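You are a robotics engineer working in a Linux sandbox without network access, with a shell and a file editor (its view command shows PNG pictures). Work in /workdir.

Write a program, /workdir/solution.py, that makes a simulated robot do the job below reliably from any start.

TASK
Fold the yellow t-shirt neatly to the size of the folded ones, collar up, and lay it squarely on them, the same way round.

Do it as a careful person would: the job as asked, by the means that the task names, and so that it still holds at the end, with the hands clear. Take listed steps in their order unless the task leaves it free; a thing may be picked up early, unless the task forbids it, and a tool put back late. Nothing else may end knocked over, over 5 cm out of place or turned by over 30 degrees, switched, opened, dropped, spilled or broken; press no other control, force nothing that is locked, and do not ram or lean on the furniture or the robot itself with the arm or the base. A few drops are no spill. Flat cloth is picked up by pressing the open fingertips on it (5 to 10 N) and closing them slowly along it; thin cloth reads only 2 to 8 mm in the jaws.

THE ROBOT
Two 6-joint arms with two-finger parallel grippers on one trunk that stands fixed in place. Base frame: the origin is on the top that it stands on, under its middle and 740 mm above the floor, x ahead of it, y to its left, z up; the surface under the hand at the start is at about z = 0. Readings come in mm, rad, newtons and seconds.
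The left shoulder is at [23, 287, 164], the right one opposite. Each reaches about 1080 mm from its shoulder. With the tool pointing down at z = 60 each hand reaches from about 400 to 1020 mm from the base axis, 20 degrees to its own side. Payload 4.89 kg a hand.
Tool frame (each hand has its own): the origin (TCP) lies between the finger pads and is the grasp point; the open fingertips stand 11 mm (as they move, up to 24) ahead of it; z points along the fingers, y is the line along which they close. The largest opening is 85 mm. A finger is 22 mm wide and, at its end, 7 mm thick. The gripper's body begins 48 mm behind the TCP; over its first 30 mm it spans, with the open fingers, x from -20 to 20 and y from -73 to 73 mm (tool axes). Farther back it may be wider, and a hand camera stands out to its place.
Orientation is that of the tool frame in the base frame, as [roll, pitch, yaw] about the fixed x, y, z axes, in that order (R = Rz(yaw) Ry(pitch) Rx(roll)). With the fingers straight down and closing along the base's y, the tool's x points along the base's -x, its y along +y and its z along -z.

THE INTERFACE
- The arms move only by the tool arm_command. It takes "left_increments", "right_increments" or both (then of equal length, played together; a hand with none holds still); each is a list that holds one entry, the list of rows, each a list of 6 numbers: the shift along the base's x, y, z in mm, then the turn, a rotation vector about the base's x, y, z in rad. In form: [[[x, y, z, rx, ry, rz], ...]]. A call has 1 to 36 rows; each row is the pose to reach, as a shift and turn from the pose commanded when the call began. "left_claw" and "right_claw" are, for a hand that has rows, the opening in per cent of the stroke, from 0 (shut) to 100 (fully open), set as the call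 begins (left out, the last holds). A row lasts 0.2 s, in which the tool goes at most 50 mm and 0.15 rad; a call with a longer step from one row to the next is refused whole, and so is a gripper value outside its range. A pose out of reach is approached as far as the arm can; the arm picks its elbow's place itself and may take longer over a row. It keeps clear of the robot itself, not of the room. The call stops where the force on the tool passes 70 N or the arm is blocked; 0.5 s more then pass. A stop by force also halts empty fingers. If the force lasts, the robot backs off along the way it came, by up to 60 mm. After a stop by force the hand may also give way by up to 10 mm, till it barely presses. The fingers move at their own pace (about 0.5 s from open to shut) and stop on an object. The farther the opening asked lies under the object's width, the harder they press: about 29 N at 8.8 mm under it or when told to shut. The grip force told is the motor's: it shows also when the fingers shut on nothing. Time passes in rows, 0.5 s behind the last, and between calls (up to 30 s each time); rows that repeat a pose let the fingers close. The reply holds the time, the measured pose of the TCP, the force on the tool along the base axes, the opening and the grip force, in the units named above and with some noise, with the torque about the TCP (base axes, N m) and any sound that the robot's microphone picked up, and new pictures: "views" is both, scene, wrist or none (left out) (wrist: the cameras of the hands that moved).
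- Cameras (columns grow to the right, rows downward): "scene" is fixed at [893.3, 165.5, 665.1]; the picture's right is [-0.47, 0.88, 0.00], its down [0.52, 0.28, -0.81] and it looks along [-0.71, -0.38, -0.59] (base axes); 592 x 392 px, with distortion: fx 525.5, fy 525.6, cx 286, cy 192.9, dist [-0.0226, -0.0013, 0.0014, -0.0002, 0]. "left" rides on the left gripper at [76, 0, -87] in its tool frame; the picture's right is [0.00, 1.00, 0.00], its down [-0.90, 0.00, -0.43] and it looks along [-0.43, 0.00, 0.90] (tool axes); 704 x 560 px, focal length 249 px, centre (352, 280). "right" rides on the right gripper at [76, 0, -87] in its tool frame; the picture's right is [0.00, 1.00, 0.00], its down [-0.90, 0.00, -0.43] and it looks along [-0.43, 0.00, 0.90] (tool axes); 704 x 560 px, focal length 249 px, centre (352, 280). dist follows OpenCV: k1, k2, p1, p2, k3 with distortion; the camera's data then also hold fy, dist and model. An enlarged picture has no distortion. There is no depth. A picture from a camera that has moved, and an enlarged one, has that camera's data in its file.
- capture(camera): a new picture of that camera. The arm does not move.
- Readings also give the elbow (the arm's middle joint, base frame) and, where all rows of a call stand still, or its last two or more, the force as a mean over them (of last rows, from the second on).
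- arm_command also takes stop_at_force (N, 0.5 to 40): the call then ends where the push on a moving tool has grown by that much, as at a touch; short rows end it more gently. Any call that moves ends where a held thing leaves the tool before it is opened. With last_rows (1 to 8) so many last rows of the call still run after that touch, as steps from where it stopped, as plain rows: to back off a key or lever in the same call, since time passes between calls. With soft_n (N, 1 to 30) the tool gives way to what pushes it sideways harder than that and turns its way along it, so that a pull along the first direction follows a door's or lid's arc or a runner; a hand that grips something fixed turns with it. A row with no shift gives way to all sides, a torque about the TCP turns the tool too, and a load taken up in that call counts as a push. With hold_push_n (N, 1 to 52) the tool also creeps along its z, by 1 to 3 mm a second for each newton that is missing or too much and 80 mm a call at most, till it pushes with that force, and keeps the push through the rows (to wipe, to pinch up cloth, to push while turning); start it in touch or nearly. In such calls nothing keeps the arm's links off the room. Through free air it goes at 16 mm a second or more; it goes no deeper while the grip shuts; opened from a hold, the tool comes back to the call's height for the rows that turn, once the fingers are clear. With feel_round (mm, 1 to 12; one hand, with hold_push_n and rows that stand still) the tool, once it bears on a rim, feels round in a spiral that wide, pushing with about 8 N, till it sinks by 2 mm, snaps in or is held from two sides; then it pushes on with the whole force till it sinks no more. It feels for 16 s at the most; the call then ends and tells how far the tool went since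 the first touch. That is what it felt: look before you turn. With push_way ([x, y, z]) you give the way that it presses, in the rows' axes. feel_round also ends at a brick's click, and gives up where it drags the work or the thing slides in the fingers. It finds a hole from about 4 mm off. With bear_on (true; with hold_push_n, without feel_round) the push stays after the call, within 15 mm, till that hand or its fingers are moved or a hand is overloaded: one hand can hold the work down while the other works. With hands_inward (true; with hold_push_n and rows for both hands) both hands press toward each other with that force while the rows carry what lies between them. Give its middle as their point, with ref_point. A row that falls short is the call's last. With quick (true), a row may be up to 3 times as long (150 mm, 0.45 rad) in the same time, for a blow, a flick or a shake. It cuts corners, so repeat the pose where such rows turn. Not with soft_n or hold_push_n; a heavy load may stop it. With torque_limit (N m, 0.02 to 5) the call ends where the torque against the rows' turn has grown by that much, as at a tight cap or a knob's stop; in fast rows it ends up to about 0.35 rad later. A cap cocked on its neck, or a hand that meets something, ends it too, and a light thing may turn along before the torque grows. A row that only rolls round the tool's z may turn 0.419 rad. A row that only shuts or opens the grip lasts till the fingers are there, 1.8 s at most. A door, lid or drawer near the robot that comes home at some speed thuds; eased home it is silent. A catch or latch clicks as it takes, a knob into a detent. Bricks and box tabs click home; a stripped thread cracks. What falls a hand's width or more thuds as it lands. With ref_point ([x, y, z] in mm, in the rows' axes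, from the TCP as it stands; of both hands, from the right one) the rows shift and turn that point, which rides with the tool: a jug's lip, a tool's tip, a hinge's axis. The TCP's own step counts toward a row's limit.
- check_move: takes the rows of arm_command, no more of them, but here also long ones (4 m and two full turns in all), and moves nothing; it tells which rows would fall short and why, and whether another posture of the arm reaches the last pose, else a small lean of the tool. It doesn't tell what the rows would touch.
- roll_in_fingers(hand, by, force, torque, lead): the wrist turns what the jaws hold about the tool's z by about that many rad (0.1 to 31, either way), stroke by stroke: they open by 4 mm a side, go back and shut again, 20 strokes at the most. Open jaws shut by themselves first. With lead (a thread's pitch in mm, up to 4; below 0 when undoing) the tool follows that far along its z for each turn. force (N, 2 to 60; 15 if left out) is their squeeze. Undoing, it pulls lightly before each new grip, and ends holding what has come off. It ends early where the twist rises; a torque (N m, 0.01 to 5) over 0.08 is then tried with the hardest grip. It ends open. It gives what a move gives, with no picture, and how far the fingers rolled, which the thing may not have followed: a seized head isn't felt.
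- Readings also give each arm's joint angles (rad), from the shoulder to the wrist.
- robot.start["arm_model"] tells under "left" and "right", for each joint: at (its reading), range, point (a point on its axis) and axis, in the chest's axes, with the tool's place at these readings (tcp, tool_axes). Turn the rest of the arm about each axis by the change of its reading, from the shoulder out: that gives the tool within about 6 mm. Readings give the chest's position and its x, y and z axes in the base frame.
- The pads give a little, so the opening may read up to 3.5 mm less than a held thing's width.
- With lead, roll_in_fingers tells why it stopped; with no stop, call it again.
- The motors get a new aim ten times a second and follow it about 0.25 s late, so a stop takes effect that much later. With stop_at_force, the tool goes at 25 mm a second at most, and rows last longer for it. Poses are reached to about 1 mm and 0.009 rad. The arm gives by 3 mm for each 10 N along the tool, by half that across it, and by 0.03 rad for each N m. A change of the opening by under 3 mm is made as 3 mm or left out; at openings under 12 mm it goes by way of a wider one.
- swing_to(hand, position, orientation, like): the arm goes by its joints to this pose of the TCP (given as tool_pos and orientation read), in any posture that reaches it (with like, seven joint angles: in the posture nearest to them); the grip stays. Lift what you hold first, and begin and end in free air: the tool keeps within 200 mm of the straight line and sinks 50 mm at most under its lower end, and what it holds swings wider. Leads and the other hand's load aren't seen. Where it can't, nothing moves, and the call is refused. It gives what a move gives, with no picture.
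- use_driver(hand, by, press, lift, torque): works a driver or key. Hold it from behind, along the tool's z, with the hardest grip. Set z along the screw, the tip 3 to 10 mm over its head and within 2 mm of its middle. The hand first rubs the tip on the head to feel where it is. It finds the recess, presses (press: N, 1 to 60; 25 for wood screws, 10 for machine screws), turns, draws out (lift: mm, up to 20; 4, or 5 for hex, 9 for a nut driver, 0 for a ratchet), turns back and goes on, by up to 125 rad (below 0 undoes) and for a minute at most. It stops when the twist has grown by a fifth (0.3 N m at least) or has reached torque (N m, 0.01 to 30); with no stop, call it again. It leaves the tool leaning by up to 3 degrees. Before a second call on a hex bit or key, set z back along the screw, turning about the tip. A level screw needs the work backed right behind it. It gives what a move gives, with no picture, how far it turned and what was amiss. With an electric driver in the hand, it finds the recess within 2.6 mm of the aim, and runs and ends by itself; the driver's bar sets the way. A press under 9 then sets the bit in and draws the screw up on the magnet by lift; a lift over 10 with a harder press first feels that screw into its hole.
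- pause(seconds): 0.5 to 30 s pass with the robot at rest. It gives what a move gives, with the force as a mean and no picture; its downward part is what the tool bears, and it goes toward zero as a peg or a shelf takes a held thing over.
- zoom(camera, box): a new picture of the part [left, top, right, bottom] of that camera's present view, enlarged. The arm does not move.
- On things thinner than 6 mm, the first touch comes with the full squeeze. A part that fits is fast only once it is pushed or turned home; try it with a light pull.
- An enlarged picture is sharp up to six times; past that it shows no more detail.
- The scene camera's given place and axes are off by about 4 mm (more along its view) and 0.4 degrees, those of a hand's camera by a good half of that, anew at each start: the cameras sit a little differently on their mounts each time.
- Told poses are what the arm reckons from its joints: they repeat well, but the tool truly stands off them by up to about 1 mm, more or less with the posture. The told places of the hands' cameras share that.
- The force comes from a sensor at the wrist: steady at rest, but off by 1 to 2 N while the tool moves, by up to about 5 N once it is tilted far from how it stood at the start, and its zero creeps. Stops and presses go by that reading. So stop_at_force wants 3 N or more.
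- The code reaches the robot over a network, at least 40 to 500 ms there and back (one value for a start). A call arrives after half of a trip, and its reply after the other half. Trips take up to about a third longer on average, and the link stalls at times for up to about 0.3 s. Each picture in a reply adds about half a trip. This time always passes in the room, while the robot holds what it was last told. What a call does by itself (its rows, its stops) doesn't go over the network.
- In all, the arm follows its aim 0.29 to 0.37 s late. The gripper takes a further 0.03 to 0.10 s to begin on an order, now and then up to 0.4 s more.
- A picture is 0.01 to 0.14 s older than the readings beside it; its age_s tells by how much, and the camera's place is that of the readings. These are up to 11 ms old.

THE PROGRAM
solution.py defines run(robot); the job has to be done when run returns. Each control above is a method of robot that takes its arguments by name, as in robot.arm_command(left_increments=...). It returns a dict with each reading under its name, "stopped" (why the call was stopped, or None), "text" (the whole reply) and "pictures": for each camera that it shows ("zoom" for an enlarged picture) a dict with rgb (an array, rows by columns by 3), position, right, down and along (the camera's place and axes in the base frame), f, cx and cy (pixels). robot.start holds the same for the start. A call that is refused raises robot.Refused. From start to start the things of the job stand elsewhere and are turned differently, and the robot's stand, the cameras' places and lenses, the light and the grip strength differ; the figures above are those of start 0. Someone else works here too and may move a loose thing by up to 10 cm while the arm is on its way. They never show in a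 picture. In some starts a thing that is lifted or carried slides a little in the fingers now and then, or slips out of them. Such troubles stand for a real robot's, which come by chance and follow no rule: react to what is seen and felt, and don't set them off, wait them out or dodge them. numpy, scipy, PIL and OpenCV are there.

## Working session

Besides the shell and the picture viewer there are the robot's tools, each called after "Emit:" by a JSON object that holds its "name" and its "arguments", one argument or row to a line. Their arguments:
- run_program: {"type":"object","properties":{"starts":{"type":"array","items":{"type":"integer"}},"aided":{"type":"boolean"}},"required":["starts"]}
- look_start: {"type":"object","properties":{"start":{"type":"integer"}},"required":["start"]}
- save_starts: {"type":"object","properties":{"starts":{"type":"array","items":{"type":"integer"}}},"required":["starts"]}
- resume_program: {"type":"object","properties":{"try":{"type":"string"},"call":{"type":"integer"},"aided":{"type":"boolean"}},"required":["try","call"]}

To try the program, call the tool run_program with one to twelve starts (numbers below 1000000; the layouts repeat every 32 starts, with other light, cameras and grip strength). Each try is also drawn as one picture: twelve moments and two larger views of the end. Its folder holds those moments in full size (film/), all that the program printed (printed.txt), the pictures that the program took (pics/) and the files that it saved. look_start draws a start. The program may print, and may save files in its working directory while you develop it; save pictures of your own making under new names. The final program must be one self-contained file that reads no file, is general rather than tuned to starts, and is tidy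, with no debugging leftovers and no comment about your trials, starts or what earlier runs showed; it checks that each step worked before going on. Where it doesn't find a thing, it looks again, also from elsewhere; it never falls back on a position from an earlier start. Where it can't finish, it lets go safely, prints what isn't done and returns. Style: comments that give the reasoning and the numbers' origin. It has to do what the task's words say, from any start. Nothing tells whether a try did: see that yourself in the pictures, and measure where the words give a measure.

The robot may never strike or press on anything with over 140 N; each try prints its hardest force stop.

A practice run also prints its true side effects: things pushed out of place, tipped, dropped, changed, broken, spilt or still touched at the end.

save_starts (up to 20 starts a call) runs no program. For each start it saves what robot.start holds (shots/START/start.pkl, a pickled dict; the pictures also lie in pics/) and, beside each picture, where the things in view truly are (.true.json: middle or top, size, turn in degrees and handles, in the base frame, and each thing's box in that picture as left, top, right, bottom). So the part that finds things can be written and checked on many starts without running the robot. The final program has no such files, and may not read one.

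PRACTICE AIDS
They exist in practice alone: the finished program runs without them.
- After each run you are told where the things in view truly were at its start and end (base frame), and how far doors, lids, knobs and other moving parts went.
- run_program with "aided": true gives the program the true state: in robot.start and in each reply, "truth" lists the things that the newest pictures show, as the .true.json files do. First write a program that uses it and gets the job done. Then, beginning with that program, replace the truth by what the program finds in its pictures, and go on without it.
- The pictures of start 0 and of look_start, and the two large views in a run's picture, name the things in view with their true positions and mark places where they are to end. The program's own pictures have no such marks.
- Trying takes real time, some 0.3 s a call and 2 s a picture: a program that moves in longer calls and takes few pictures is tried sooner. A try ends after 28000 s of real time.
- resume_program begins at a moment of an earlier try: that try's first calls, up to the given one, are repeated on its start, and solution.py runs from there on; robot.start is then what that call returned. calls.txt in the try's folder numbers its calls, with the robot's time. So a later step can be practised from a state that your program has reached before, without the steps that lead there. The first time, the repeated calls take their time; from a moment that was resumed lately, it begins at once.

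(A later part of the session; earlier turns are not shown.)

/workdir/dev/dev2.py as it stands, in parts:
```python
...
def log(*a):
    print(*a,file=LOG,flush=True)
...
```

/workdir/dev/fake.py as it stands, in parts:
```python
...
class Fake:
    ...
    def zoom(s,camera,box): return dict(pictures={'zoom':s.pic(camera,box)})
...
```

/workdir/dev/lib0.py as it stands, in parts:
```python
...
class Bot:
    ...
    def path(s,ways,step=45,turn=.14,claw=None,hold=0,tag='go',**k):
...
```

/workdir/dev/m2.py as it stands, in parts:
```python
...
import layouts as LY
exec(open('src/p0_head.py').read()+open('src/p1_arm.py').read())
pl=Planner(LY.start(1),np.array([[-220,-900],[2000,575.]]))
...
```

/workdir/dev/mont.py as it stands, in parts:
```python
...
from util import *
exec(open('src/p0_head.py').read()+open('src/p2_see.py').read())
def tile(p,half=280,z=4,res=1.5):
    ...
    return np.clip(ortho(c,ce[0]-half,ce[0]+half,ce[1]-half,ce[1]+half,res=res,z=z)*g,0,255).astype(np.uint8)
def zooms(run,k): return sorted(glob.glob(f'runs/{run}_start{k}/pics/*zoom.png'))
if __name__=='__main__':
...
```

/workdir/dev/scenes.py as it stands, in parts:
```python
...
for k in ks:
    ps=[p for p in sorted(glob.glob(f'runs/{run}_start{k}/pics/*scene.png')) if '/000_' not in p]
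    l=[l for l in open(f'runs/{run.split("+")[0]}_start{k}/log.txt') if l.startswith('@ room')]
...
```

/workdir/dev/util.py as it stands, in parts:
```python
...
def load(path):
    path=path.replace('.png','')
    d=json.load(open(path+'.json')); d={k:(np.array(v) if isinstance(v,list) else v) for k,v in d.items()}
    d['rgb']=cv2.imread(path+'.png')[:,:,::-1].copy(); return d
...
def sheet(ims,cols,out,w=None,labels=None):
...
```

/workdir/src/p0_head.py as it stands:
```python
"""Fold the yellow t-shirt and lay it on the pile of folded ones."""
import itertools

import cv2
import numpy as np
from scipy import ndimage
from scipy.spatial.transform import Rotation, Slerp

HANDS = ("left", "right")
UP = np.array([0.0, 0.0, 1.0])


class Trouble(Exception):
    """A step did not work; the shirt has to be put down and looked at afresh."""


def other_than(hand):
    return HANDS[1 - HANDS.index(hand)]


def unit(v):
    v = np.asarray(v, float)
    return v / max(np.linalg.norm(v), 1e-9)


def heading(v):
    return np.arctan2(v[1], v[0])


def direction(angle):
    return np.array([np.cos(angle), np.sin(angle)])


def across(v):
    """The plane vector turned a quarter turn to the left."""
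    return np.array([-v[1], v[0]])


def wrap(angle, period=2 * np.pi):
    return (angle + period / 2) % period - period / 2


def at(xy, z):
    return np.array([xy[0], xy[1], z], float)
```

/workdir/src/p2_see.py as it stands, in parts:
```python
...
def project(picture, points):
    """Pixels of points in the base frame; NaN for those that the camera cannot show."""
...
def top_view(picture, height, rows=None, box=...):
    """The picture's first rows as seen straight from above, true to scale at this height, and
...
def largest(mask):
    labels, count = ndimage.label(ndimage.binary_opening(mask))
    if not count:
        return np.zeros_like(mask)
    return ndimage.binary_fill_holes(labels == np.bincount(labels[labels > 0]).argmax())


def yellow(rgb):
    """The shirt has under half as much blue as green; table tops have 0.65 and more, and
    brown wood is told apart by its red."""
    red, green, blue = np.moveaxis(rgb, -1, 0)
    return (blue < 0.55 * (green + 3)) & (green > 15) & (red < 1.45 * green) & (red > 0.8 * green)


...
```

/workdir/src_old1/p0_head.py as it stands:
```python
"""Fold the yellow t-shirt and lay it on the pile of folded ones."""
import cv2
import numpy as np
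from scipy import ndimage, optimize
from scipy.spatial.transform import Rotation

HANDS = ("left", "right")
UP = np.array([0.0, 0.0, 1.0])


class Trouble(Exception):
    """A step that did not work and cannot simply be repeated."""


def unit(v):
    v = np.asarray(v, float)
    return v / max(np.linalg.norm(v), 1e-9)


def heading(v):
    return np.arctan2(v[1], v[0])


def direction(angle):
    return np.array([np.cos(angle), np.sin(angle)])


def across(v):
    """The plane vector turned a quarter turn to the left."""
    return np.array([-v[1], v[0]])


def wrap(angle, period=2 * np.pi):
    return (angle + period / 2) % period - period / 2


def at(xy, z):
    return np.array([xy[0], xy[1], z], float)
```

View /workdir/tmp/a.png

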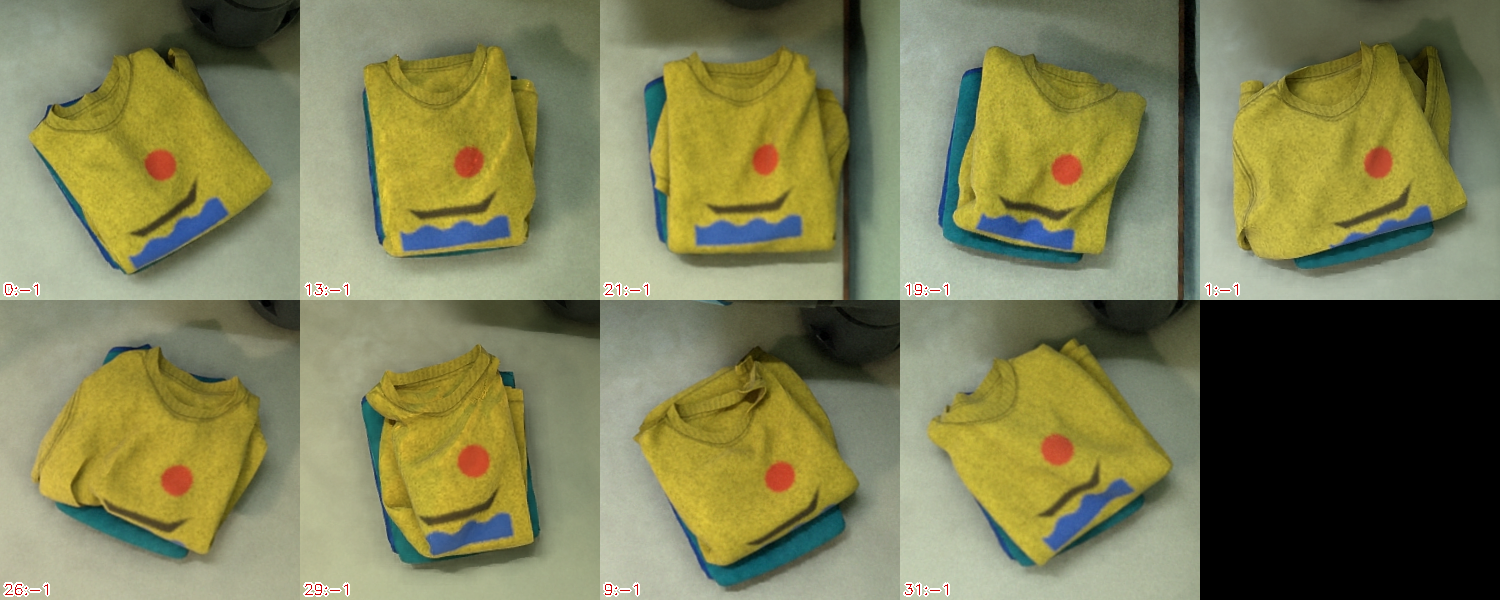

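```bash
cd /workdir && for k in 19 0; do grep "@ room" runs/020_start$k/log.txt | cut -c1-120; grep -A14 "@ strip" runs/020_start$k/log.txt | cut -c1-200; done; ls runs/020_start19/pics | grep png | tail -9; python3 - <<'E'
import sys; sys.path.insert(0,'dev')
from util import *
ims=[];lab=[]
for k in (19,0,21):
    ps=sorted(glob.glob(f'runs/020_start{k}/pics/*.png'))
    ps=[p for p in ps if 'zoom' not in p][-6:]
    for p in ps:
        c=load(p); im=c['rgb']; im=np.clip(im*(220/max(np.percentile(im,97),1)),0,255).astype(np.uint8)
        if 'scene' in p: im=im[:,200:]
        else: im=im[30:450,142:562]
        ims.append(cv2.resize(im,(260,260),interpolation=cv2.INTER_AREA)); lab.append(f'{k} '+p.split('/')[-1][:-4])
sheet(ims,6,'tmp/a.png',labels=lab)
E
```

```text
@ room table=[[-220, -900], [560, 528]] pile=[371, 338] angle=350.3 size=[185, 224] cpu=2
@ strip length=428.0 widths=[[-86, 79], [-88, 79], [-89, 76], [-84, 65]] cpu=15
@ plan gap=18.2 cost=0.6 yaw=[[-30, -100], [150, 80]] end=[[311, 416, 66], [288, 286, 66]] lean=[[16, 0], [21, -12]] cpu=16
  #51 arm_ 26r {'claw': 47} real 9/1171 t 129.9 | l [319, 140, 59] F[0, 0, 0] o39.7 | r [435, 72, 60] F[-1, -1, 0] o40.5 
  #52 arm_ 6r {'stop_at_force': 5} real 22/1192 t 132.0 | l [320, 139, 27] F[0, 0, 1] o40.0 | r [434, 72, 28] F[-1, 0, 2] o40.5 
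  #53 arm_ 3r {'hold_push_n': 8} real 26/1218 t 133.3 | l [320, 139, 26] F[-1, 0, 7] o40.0 | r [434, 72, 27] F[-1, 0, 7] o40.5 
  #54 arm_ 1r {'hold_push_n': 7, 'claw': 0} real 132/1351 t 139.0 | l [320, 139, 28] F[0, -1, 6] o3.2 | r [434, 72, 29] F[-1, -1, 7] o3.5 
  #55 arm_ 25r {} real 96/1447 t 144.7 | l [326, 406, 479] F[-1, -1, 0] o2.7 | r [300, 274, 478] F[0, 0, -1] o2.4 
  #56 arm_ 2r {'views': 'both'} real 25/1471 t 145.8 | l [352, 401, 442] F[-2, -1, -1] o2.7 | r [324, 270, 442] F[-1, 0, 0] o2.4 
  #57 arm_ 12r {'views': 'both'} real 53/1524 t 149.1 | l [544, 371, 247] F[0, 0, 0] o2.7 | r [518, 240, 247] F[-1, 0, 0] o2.4 
  #58 arm_ 12r {} real 52/1576 t 152.4 | l [310, 409, 90] F[0, -1, 1] o2.7 | r [283, 277, 88] F[1, 0, 0] o2.4 
  #59 arm_ 1r {'claw': 31} real 18/1594 t 153.5 | l [310, 408, 89] F[-1, 0, 0] o25.7 | r [283, 277, 88] F[0, 0, 0] o26.5 
  #60 arm_ 4r {} real 19/1613 t 155.1 | l [283, 415, 96] F[0, -1, 0] o25.9 | r [265, 280, 93] F[0, 0, 0] o26.5 
  #61 arm_ 22r {'claw': 47} real 38/1652 t 160.3 | l [438, 336, 524] F[-1, -1, -1] o40.0 | r [450, -340, 354] F[0, 0, -1] o40.5 
  #62 zoom 0r {'camera': 'left'} real 2/1653 t None 
@ result off=[21, -11, 29, -23] fill=79.7 print=796.0 cpu=17
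@ room table=[[-220, -900], [560, 528]] pile=[278, 292] angle=31.6 size=[186, 226] cpu=2
@ strip length=422.4 widths=[[-88, 92], [-89, 89], [-96, 91], [-106, 94]] cpu=14
@ plan gap=17.2 cost=0.9 yaw=[[-46, -58], [-46, -58]] end=[[174, 308, 66], [246, 193, 66]] lean=[[16, 28], [35, -20]] cpu=16
  #51 arm_ 14r {'claw': 38} real 7/1114 t 138.4 | l [390, 60, 60] F[0, 0, 1] o32.0 | r [489, -42, 61] F[0, 0, 0] o32.0 
  #52 arm_ 6r {'stop_at_force': 5} real 25/1140 t 140.8 | l [390, 59, 28] F[0, 1, 6] o32.0 | r [490, -43, 30] F[0, 0, 2] o32.0 
  #53 arm_ 3r {'hold_push_n': 8} real 35/1174 t 142.4 | l [390, 59, 27] F[-1, 1, 7] o32.0 | r [489, -43, 29] F[2, 0, 6] o32.4 
  #54 arm_ 1r {'hold_push_n': 7, 'claw': 0} real 130/1304 t 148.5 | l [390, 58, 28] F[-1, 1, 8] o3.9 | r [490, -43, 30] F[0, 0, 8] o5.5 
  #55 arm_ 25r {} real 119/1423 t 154.6 | l [206, 323, 480] F[0, 3, 0] o3.5 | r [263, 199, 480] F[-1, 1, 0] o3.1 
  #56 arm_ 2r {'views': 'both'} real 23/1447 t 156.0 | l [227, 331, 443] F[0, 2, 0] o3.5 | r [283, 209, 441] F[-1, 1, 1] o2.7 
  #57 arm_ 9r {'views': 'both'} real 61/1508 t 159.4 | l [383, 426, 254] F[-1, 2, 0] o3.5 | r [441, 303, 247] F[-2, 1, 1] o2.7 
  #58 arm_ 12r {} real 69/1577 t 163.4 | l [185, 302, 87] F[0, 4, 0] o3.5 | r [238, 180, 85] F[-1, 2, 1] o2.7 
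  #59 arm_ 1r {'claw': 31} real 22/1599 t 164.8 | l [185, 302, 86] F[0, 4, 0] o25.7 | r [238, 179, 85] F[-1, 1, 1] o26.1 
  #60 arm_ 3r {} real 20/1619 t 166.5 | l [162, 285, 91] F[-1, 4, 0] o25.7 | r [212, 164, 90] F[-1, 1, 1] o26.1 
  #61 arm_ 20r {'claw': 47} real 27/1646 t 171.7 | l [344, 292, 523] F[0, 1, 0] o39.8 | r [450, -340, 354] F[0, 0, 0] o40.2 
  #62 zoom 0r {'camera': 'left'} real 2/1648 t None 
@ result off=[7, -3, 89, -6] fill=63.9 print=828.0 cpu=17
066_zoom.png
069_zoom.png
077_left.png
077_right.png
077_scene.png
078_left.png
078_right.png
078_scene.png
084_zoom.png
```

View /workdir/tmp/a.png

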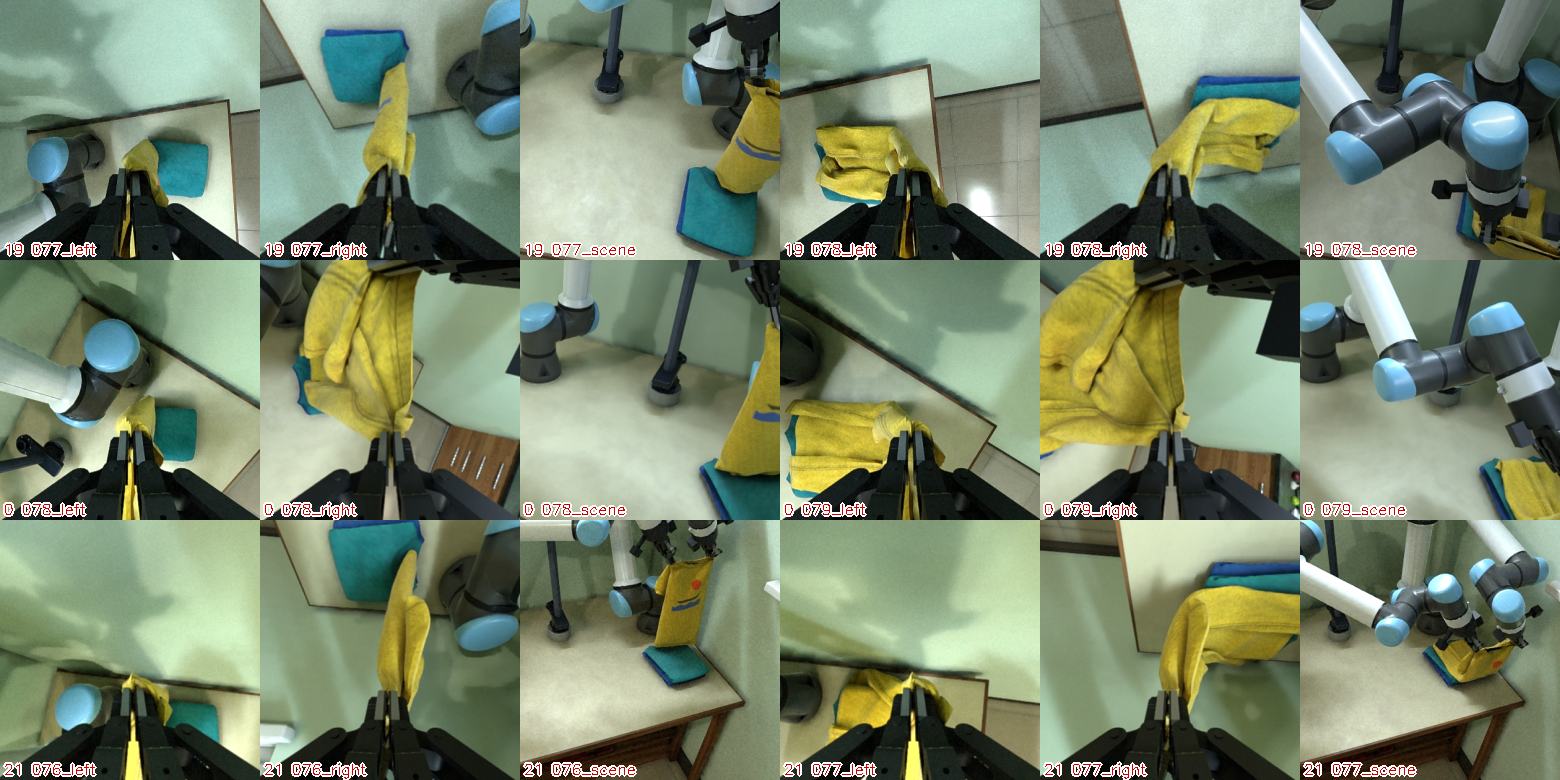

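```bash
cd /workdir && cat > dev/hang.py <<'E'
# rectified views: the strip at the grips (top row) and hanging (bottom row)
import sys,re; sys.path.insert(0,'dev')
from util import *
exec(open('src/p0_head.py').read()+open('src/p2_see.py').read())
from scipy.spatial.transform import Rotation as R
ims=[];ims2=[];lab=[]
def tcps(l): return [np.array(eval(x),float) for x in re.findall(r'[lr] (\[.*?\])',l)]
def plane(c,o,e1,e2,a,b,res):
    U,V=np.meshgrid(np.arange(a[0],a[1],res),np.arange(b[0],b[1],res))
    px=np.nan_to_num(project(c,o+U[...,None]*e1+V[...,None]*e2),nan=-9).astype(np.float32)
    im=cv2.remap(c['rgb'],px[...,0],px[...,1],cv2.INTER_LINEAR); return np.clip(im*(220/max(np.percentile(c['rgb'],97),1)),0,255).astype(np.uint8)
for key in sys.argv[1:]:
    run,k=key.split(':'); d=f'runs/{run}_start{k}'; L=open(d+'/log.txt').read().splitlines()
    i=next(i for i,l in enumerate(L) if l.startswith('@ strip'))
    g=tcps(next(l for l in L[i:] if "'claw': 0" in l)); h=tcps(next(l for l in L[i:] if "'views'" in l))
    nz=sum(' zoom ' in l for l in L[:i]); zs=sorted(glob.glob(d+'/pics/*zoom.png'))
    c=load(zs[nz-2]); o=(g[0]+g[1])/2; o[2]=8; e=g[0]-g[1]; e[2]=0; sp=np.linalg.norm(e); e/=sp; n=np.cross([0,0,1],e)
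    im=plane(c,o,e,n,(-130,130),(-50,420),1.25)
    for s in (1,-1): cv2.circle(im,(int((130+s*sp/2)/1.25),40),3,(255,0,0),-1)
    cv2.line(im,(104,0),(104,400),(0,0,255),1); ims.append(im)
    sc=[p for p in sorted(glob.glob(d+'/pics/*scene.png')) if '/000_' not in p][0]; c=load(sc)
    o=(h[0]+h[1])/2-[0,0,24]; e=h[0]-h[1]; e[2]=0; e/=np.linalg.norm(e)
    im=plane(c,o,e,np.array([0,0,-1.]),(-130,130),(-50,420),1.25); cv2.line(im,(104,0),(104,400),(0,0,255),1); ims2.append(im); lab.append(key)
out=np.vstack([np.hstack(ims),np.hstack(ims2)])
for i,l in enumerate(lab): cv2.putText(out,l,(i*208+3,14),0,.5,(255,255,255),1)
cv2.imwrite('tmp/a.png',out[...,::-1])
E
python3 dev/hang.py 017:7 017:9 017:13 020:13 020:21 020:26 020:29 020:1
```

```text
(no output)
```

View /workdir/tmp/a.png

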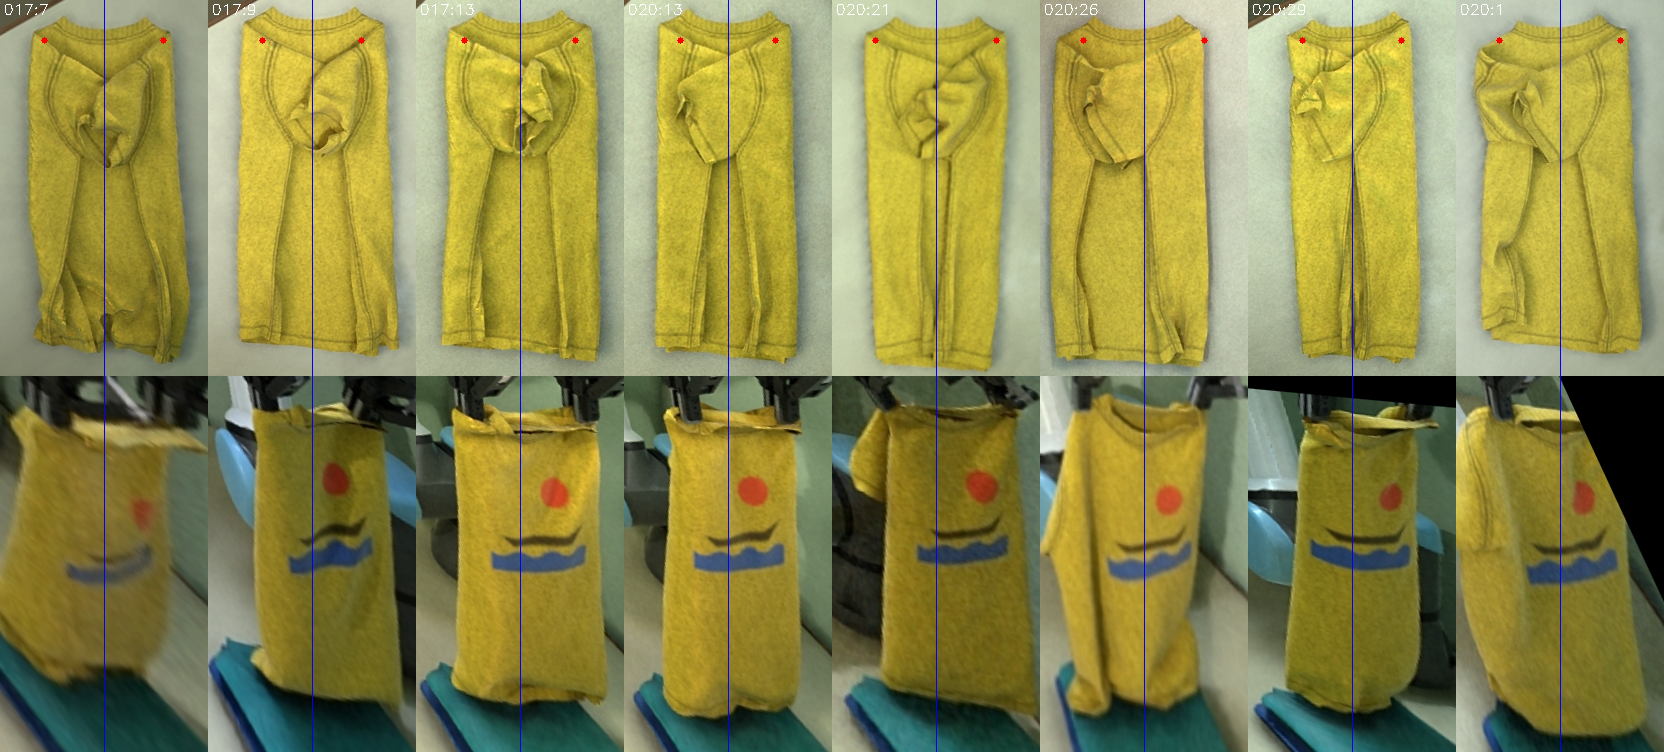

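```bash
cd /workdir && cat > dev/landed.py <<'E'
import sys,re; sys.path.insert(0,'dev')
from util import *
exec(open('src/p0_head.py').read()+open('src/p2_see.py').read())
def plane(c,o,e1,e2,a,b,res):
    U,V=np.meshgrid(np.arange(a[0],a[1],res),np.arange(b[0],b[1],res))
    px=np.nan_to_num(project(c,o+U[...,None]*e1+V[...,None]*e2),nan=-9).astype(np.float32)
    im=cv2.remap(c['rgb'],px[...,0],px[...,1],cv2.INTER_LINEAR); return np.clip(im*(220/max(np.percentile(c['rgb'],97),1)),0,255).astype(np.uint8)
cols=[]
which=[w.split(':') for w in sys.argv[1].split(',')]
for key in sys.argv[2:]:
    run,k=key.split(':'); d=f'runs/{run}_start{k}'; l=[l for l in open(d+'/log.txt') if l.startswith('@ room')][0]
    pc=np.r_[eval(l.split('pile=')[1].split(' angle')[0]),50.]; a=np.radians(float(l.split('angle=')[1].split()[0]))
    dn=np.r_[direction(a),0]; sd=np.r_[across(direction(a)),0]; col=[]
    for cam,i in which:
        ps=sorted(glob.glob(d+f'/pics/*{cam}.png'))
        im=plane(load(ps[int(i)]),pc,sd,dn,(-160,160),(-160,180),1.45)
        cv2.rectangle(im,(int(68/1.45),int(49/1.45)),(int(252/1.45),int(271/1.45)),(255,0,0),1); cv2.putText(im,f'{key} {cam}{i}',(3,14),0,.45,(255,255,255),1); col.append(im)
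    cols.append(np.vstack(col))
cv2.imwrite('tmp/a.png',np.hstack(cols)[...,::-1])
E
python3 dev/landed.py left:-1,right:-1,scene:-1,zoom:-1 020:0 020:13 020:21 020:19 020:26 020:29 020:1
```

```text
(no output)
```

View /workdir/tmp/a.png

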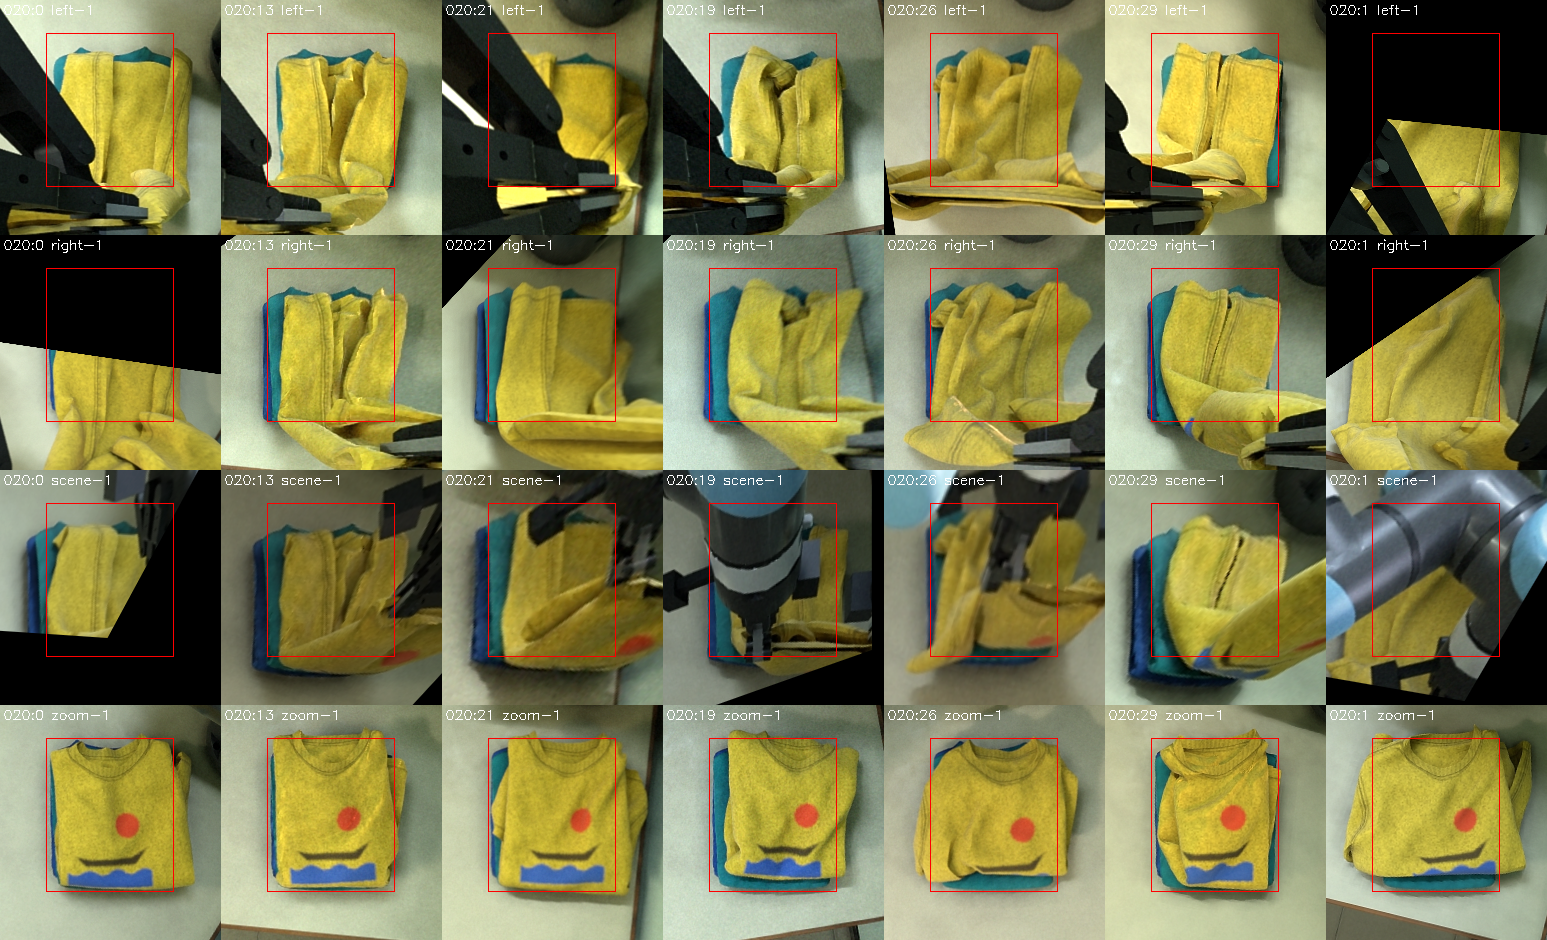

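```bash
cd /workdir && for r in 015 017 020; do for d in runs/${r}_start*; do grep -q "@ strip" $d/log.txt && { echo -n "${d#runs/} "; sed '/@ strip/q' $d/log.txt | grep -h -E "^@ (side|neck|strip)" | grep -v "spots=\[\]" | sed -E 's/ cpu=.*//; s/@ side side=-?1 spots=/S/; s/@ neck misfit=[0-9.]+ shift=/n/; s/@ strip length=/L/; s/widths=//; s/ //g' | tr '\n' ' '; echo; }; done; done; python3 - <<'E'
import sys; sys.path.insert(0,'dev')
from mont import *
ims=[];lab=[]
for key in ('020:0','020:9','020:31','017:9'):
    r,k=key.split(':'); p=zooms(r,k)[-1 if r=='020' else 9]; c=load(p); rgb,seen=top_view(c,56); m=largest(yellow(rgb)&seen); ce=np.argwhere(m).mean(0).astype(int)
    sl=np.s_[ce[0]-95:ce[0]+95,ce[1]-95:ce[1]+95]; im=np.clip(rgb[sl]*190/np.percentile(rgb[m][:,0],90),0,255).astype(np.uint8); e=m[sl]&~ndimage.binary_erosion(m[sl]); im[e]=(255,0,0)
    ims.append(cv2.resize(im,(380,380),interpolation=cv2.INTER_NEAREST)); lab.append(key)
    print(key,np.median(rgb[m],0), [rgb[sl][i,j].round() for i,j in ((30,120),(35,135),(25,150))])
sheet(ims,4,'tmp/a.png',labels=lab)
E
```

```text
015_start0 S[[194,136],[138,395]] n[0,1] S[[187,121],[130,410]] n[0,0] L426.6[[-85,99],[-87,97],[-93,98],[-99,101]] 
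015_start1 S[[200,149],[132,401]] n[-12,4] S[[229,98],[141,404]] n[-8,-4] L425.9[[-86,80],[-92,73],[-95,74],[-104,74]] 
015_start13 S[[222,99],[134,400]] n[2,1] S[[232,118],[138,406]] n[-8,3] L427.9[[-76,94],[-85,95],[-90,100],[-93,98]] 
015_start15 S[[215,126],[132,386]] n[4,0] S[[203,109],[127,408]] n[-4,1] L421.0[[-79,88],[-85,84],[-90,85],[-103,92]] 
015_start19 S[[223,116],[135,386]] n[6,3] S[[189,114],[128,406]] n[-4,-1] L420.4[[-88,88],[-90,87],[-91,89],[-103,90]] 
015_start22 S[[197,117],[135,398]] n[2,2] S[[183,124],[134,394]] n[0,0] L429.2[[-91,86],[-91,85],[-96,87],[-99,93]] 
015_start25 S[[220,120],[136,399]] n[0,1] S[[190,123],[137,407]] n[2,0] L426.5[[-104,89],[-105,87],[-106,91],[-108,89]] 
015_start4 S[[222,100],[135,392]] n[0,-1] S[[176,104],[135,396]] n[0,0] L418.6[[-92,90],[-96,86],[-100,85],[-103,84]] 
015_start7 S[[223,114],[139,396]] n[4,2] S[[189,110],[143,396]] n[0,0] L426.0[[-90,94],[-92,93],[-96,89],[-99,73]] 
015_start9 S[[215,113],[139,391]] n[-20,-1] S[[180,101],[136,409]] n[-2,0] L422.0[[-83,93],[-86,89],[-89,87],[-94,79]] 
017_start0 S[[226,104],[135,394]] n[2,0] S[[195,108],[135,407]] n[2,-1] L426.0[[-83,91],[-88,90],[-92,93],[-93,94]] 
017_start13 S[[217,120],[137,395]] n[4,2] S[[193,117],[135,405]] n[0,0] L424.5[[-90,94],[-94,91],[-94,94],[-95,100]] 
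017_start15 S[[234,101],[131,395]] n[4,1] S[[224,112],[133,403]] n[-4,1] L422.7[[-80,84],[-84,86],[-88,92],[-92,100]] 
017_start19 S[[221,97],[136,399]] n[0,0] S[[227,116],[136,411]] n[-4,2] S[[229,109],[136,404]] n[-4,0] L426.6[[-90,94],[-92,91],[-97,90],[-98,94]] 
017_start26 S[[206,119],[131,398]] n[0,1] S[[170,111],[135,411]] n[2,1] L432.0[[-83,91],[-87,91],[-91,92],[-95,98]] 
017_start29 S[[228,100],[128,401]] n[4,2] S[[229,108],[136,405]] n[-8,0] L415.5[[-84,96],[-90,98],[-93,102],[-95,98]] 
017_start7 S[[223,114],[127,389]] n[0,1] S[[225,112],[119,408]] n[-4,0] L410.4[[-85,93],[-89,94],[-97,94],[-101,84]] 
017_start9 S[[224,107],[137,391]] n[2,-1] S[[221,122],[135,408]] n[0,-1] L424.4[[-91,89],[-92,90],[-97,93],[-102,93]] 
020_start0 S[[230,96],[140,386]] n[-4,0] S[[226,109],[126,404]] n[0,0] L422.4[[-88,92],[-89,89],[-96,91],[-106,94]] 
020_start1 S[[225,99],[140,360]] n[2,-1] S[[226,97],[127,396]] n[-4,-1] L411.3[[-84,104],[-88,90],[-91,97],[-100,97]] 
020_start13 S[[233,105],[138,399]] n[4,0] S[[229,116],[136,403]] n[-6,0] L429.1[[-78,88],[-81,88],[-84,89],[-86,89]] 
020_start19 S[[233,100],[133,397]] n[6,1] S[[226,111],[136,398]] n[-2,-1] L428.0[[-86,79],[-88,79],[-89,76],[-84,65]] 
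020_start21 S[[229,100],[136,404]] n[0,0] S[[226,114],[140,412]] n[-2,2] L435.9[[-88,90],[-87,86],[-81,83],[-74,76]] 
020_start26 S[[229,102],[135,397]] n[0,1] S[[231,103],[143,399]] n[-4,-1] L428.3[[-83,101],[-83,103],[-88,106],[-88,102]] 
020_start29 S[[230,100],[141,392]] n[4,1] S[[224,110],[138,399]] n[-4,0] L427.9[[-74,77],[-77,76],[-80,77],[-81,67]] 
020_start31 S[[222,97],[138,399]] n[-18,-2] S[[222,119],[135,406]] n[0,0] L430.2[[-96,87],[-99,84],[-100,84],[-97,89]] 
020_start9 S[[225,105],[130,387]] n[2,0] S[[216,116],[132,406]] n[-4,-1] L422.2[[-81,99],[-83,98],[-86,102],[-89,92]] 
020:0 [94.17238  86.28861  25.771313] [array([11., 13.,  7.], dtype=float32), array([12., 14., 10.], dtype=float32), array([19., 21., 16.], dtype=float32)]
020:9 [87.79093  77.75882  24.038767] [array([29., 31., 19.], dtype=float32), array([6., 7., 4.], dtype=float32), array([16., 17., 14.], dtype=float32)]
020:31 [130.66966 119.49851  39.87822] [array([46., 48., 31.], dtype=float32), array([19., 22., 12.], dtype=float32), array([21., 25., 19.], dtype=float32)]
017:9 [97.143265 86.97305  27.762749] [array([21., 23., 14.], dtype=float32), array([10., 12.,  8.], dtype=float32), array([21., 23., 19.], dtype=float32)]
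```

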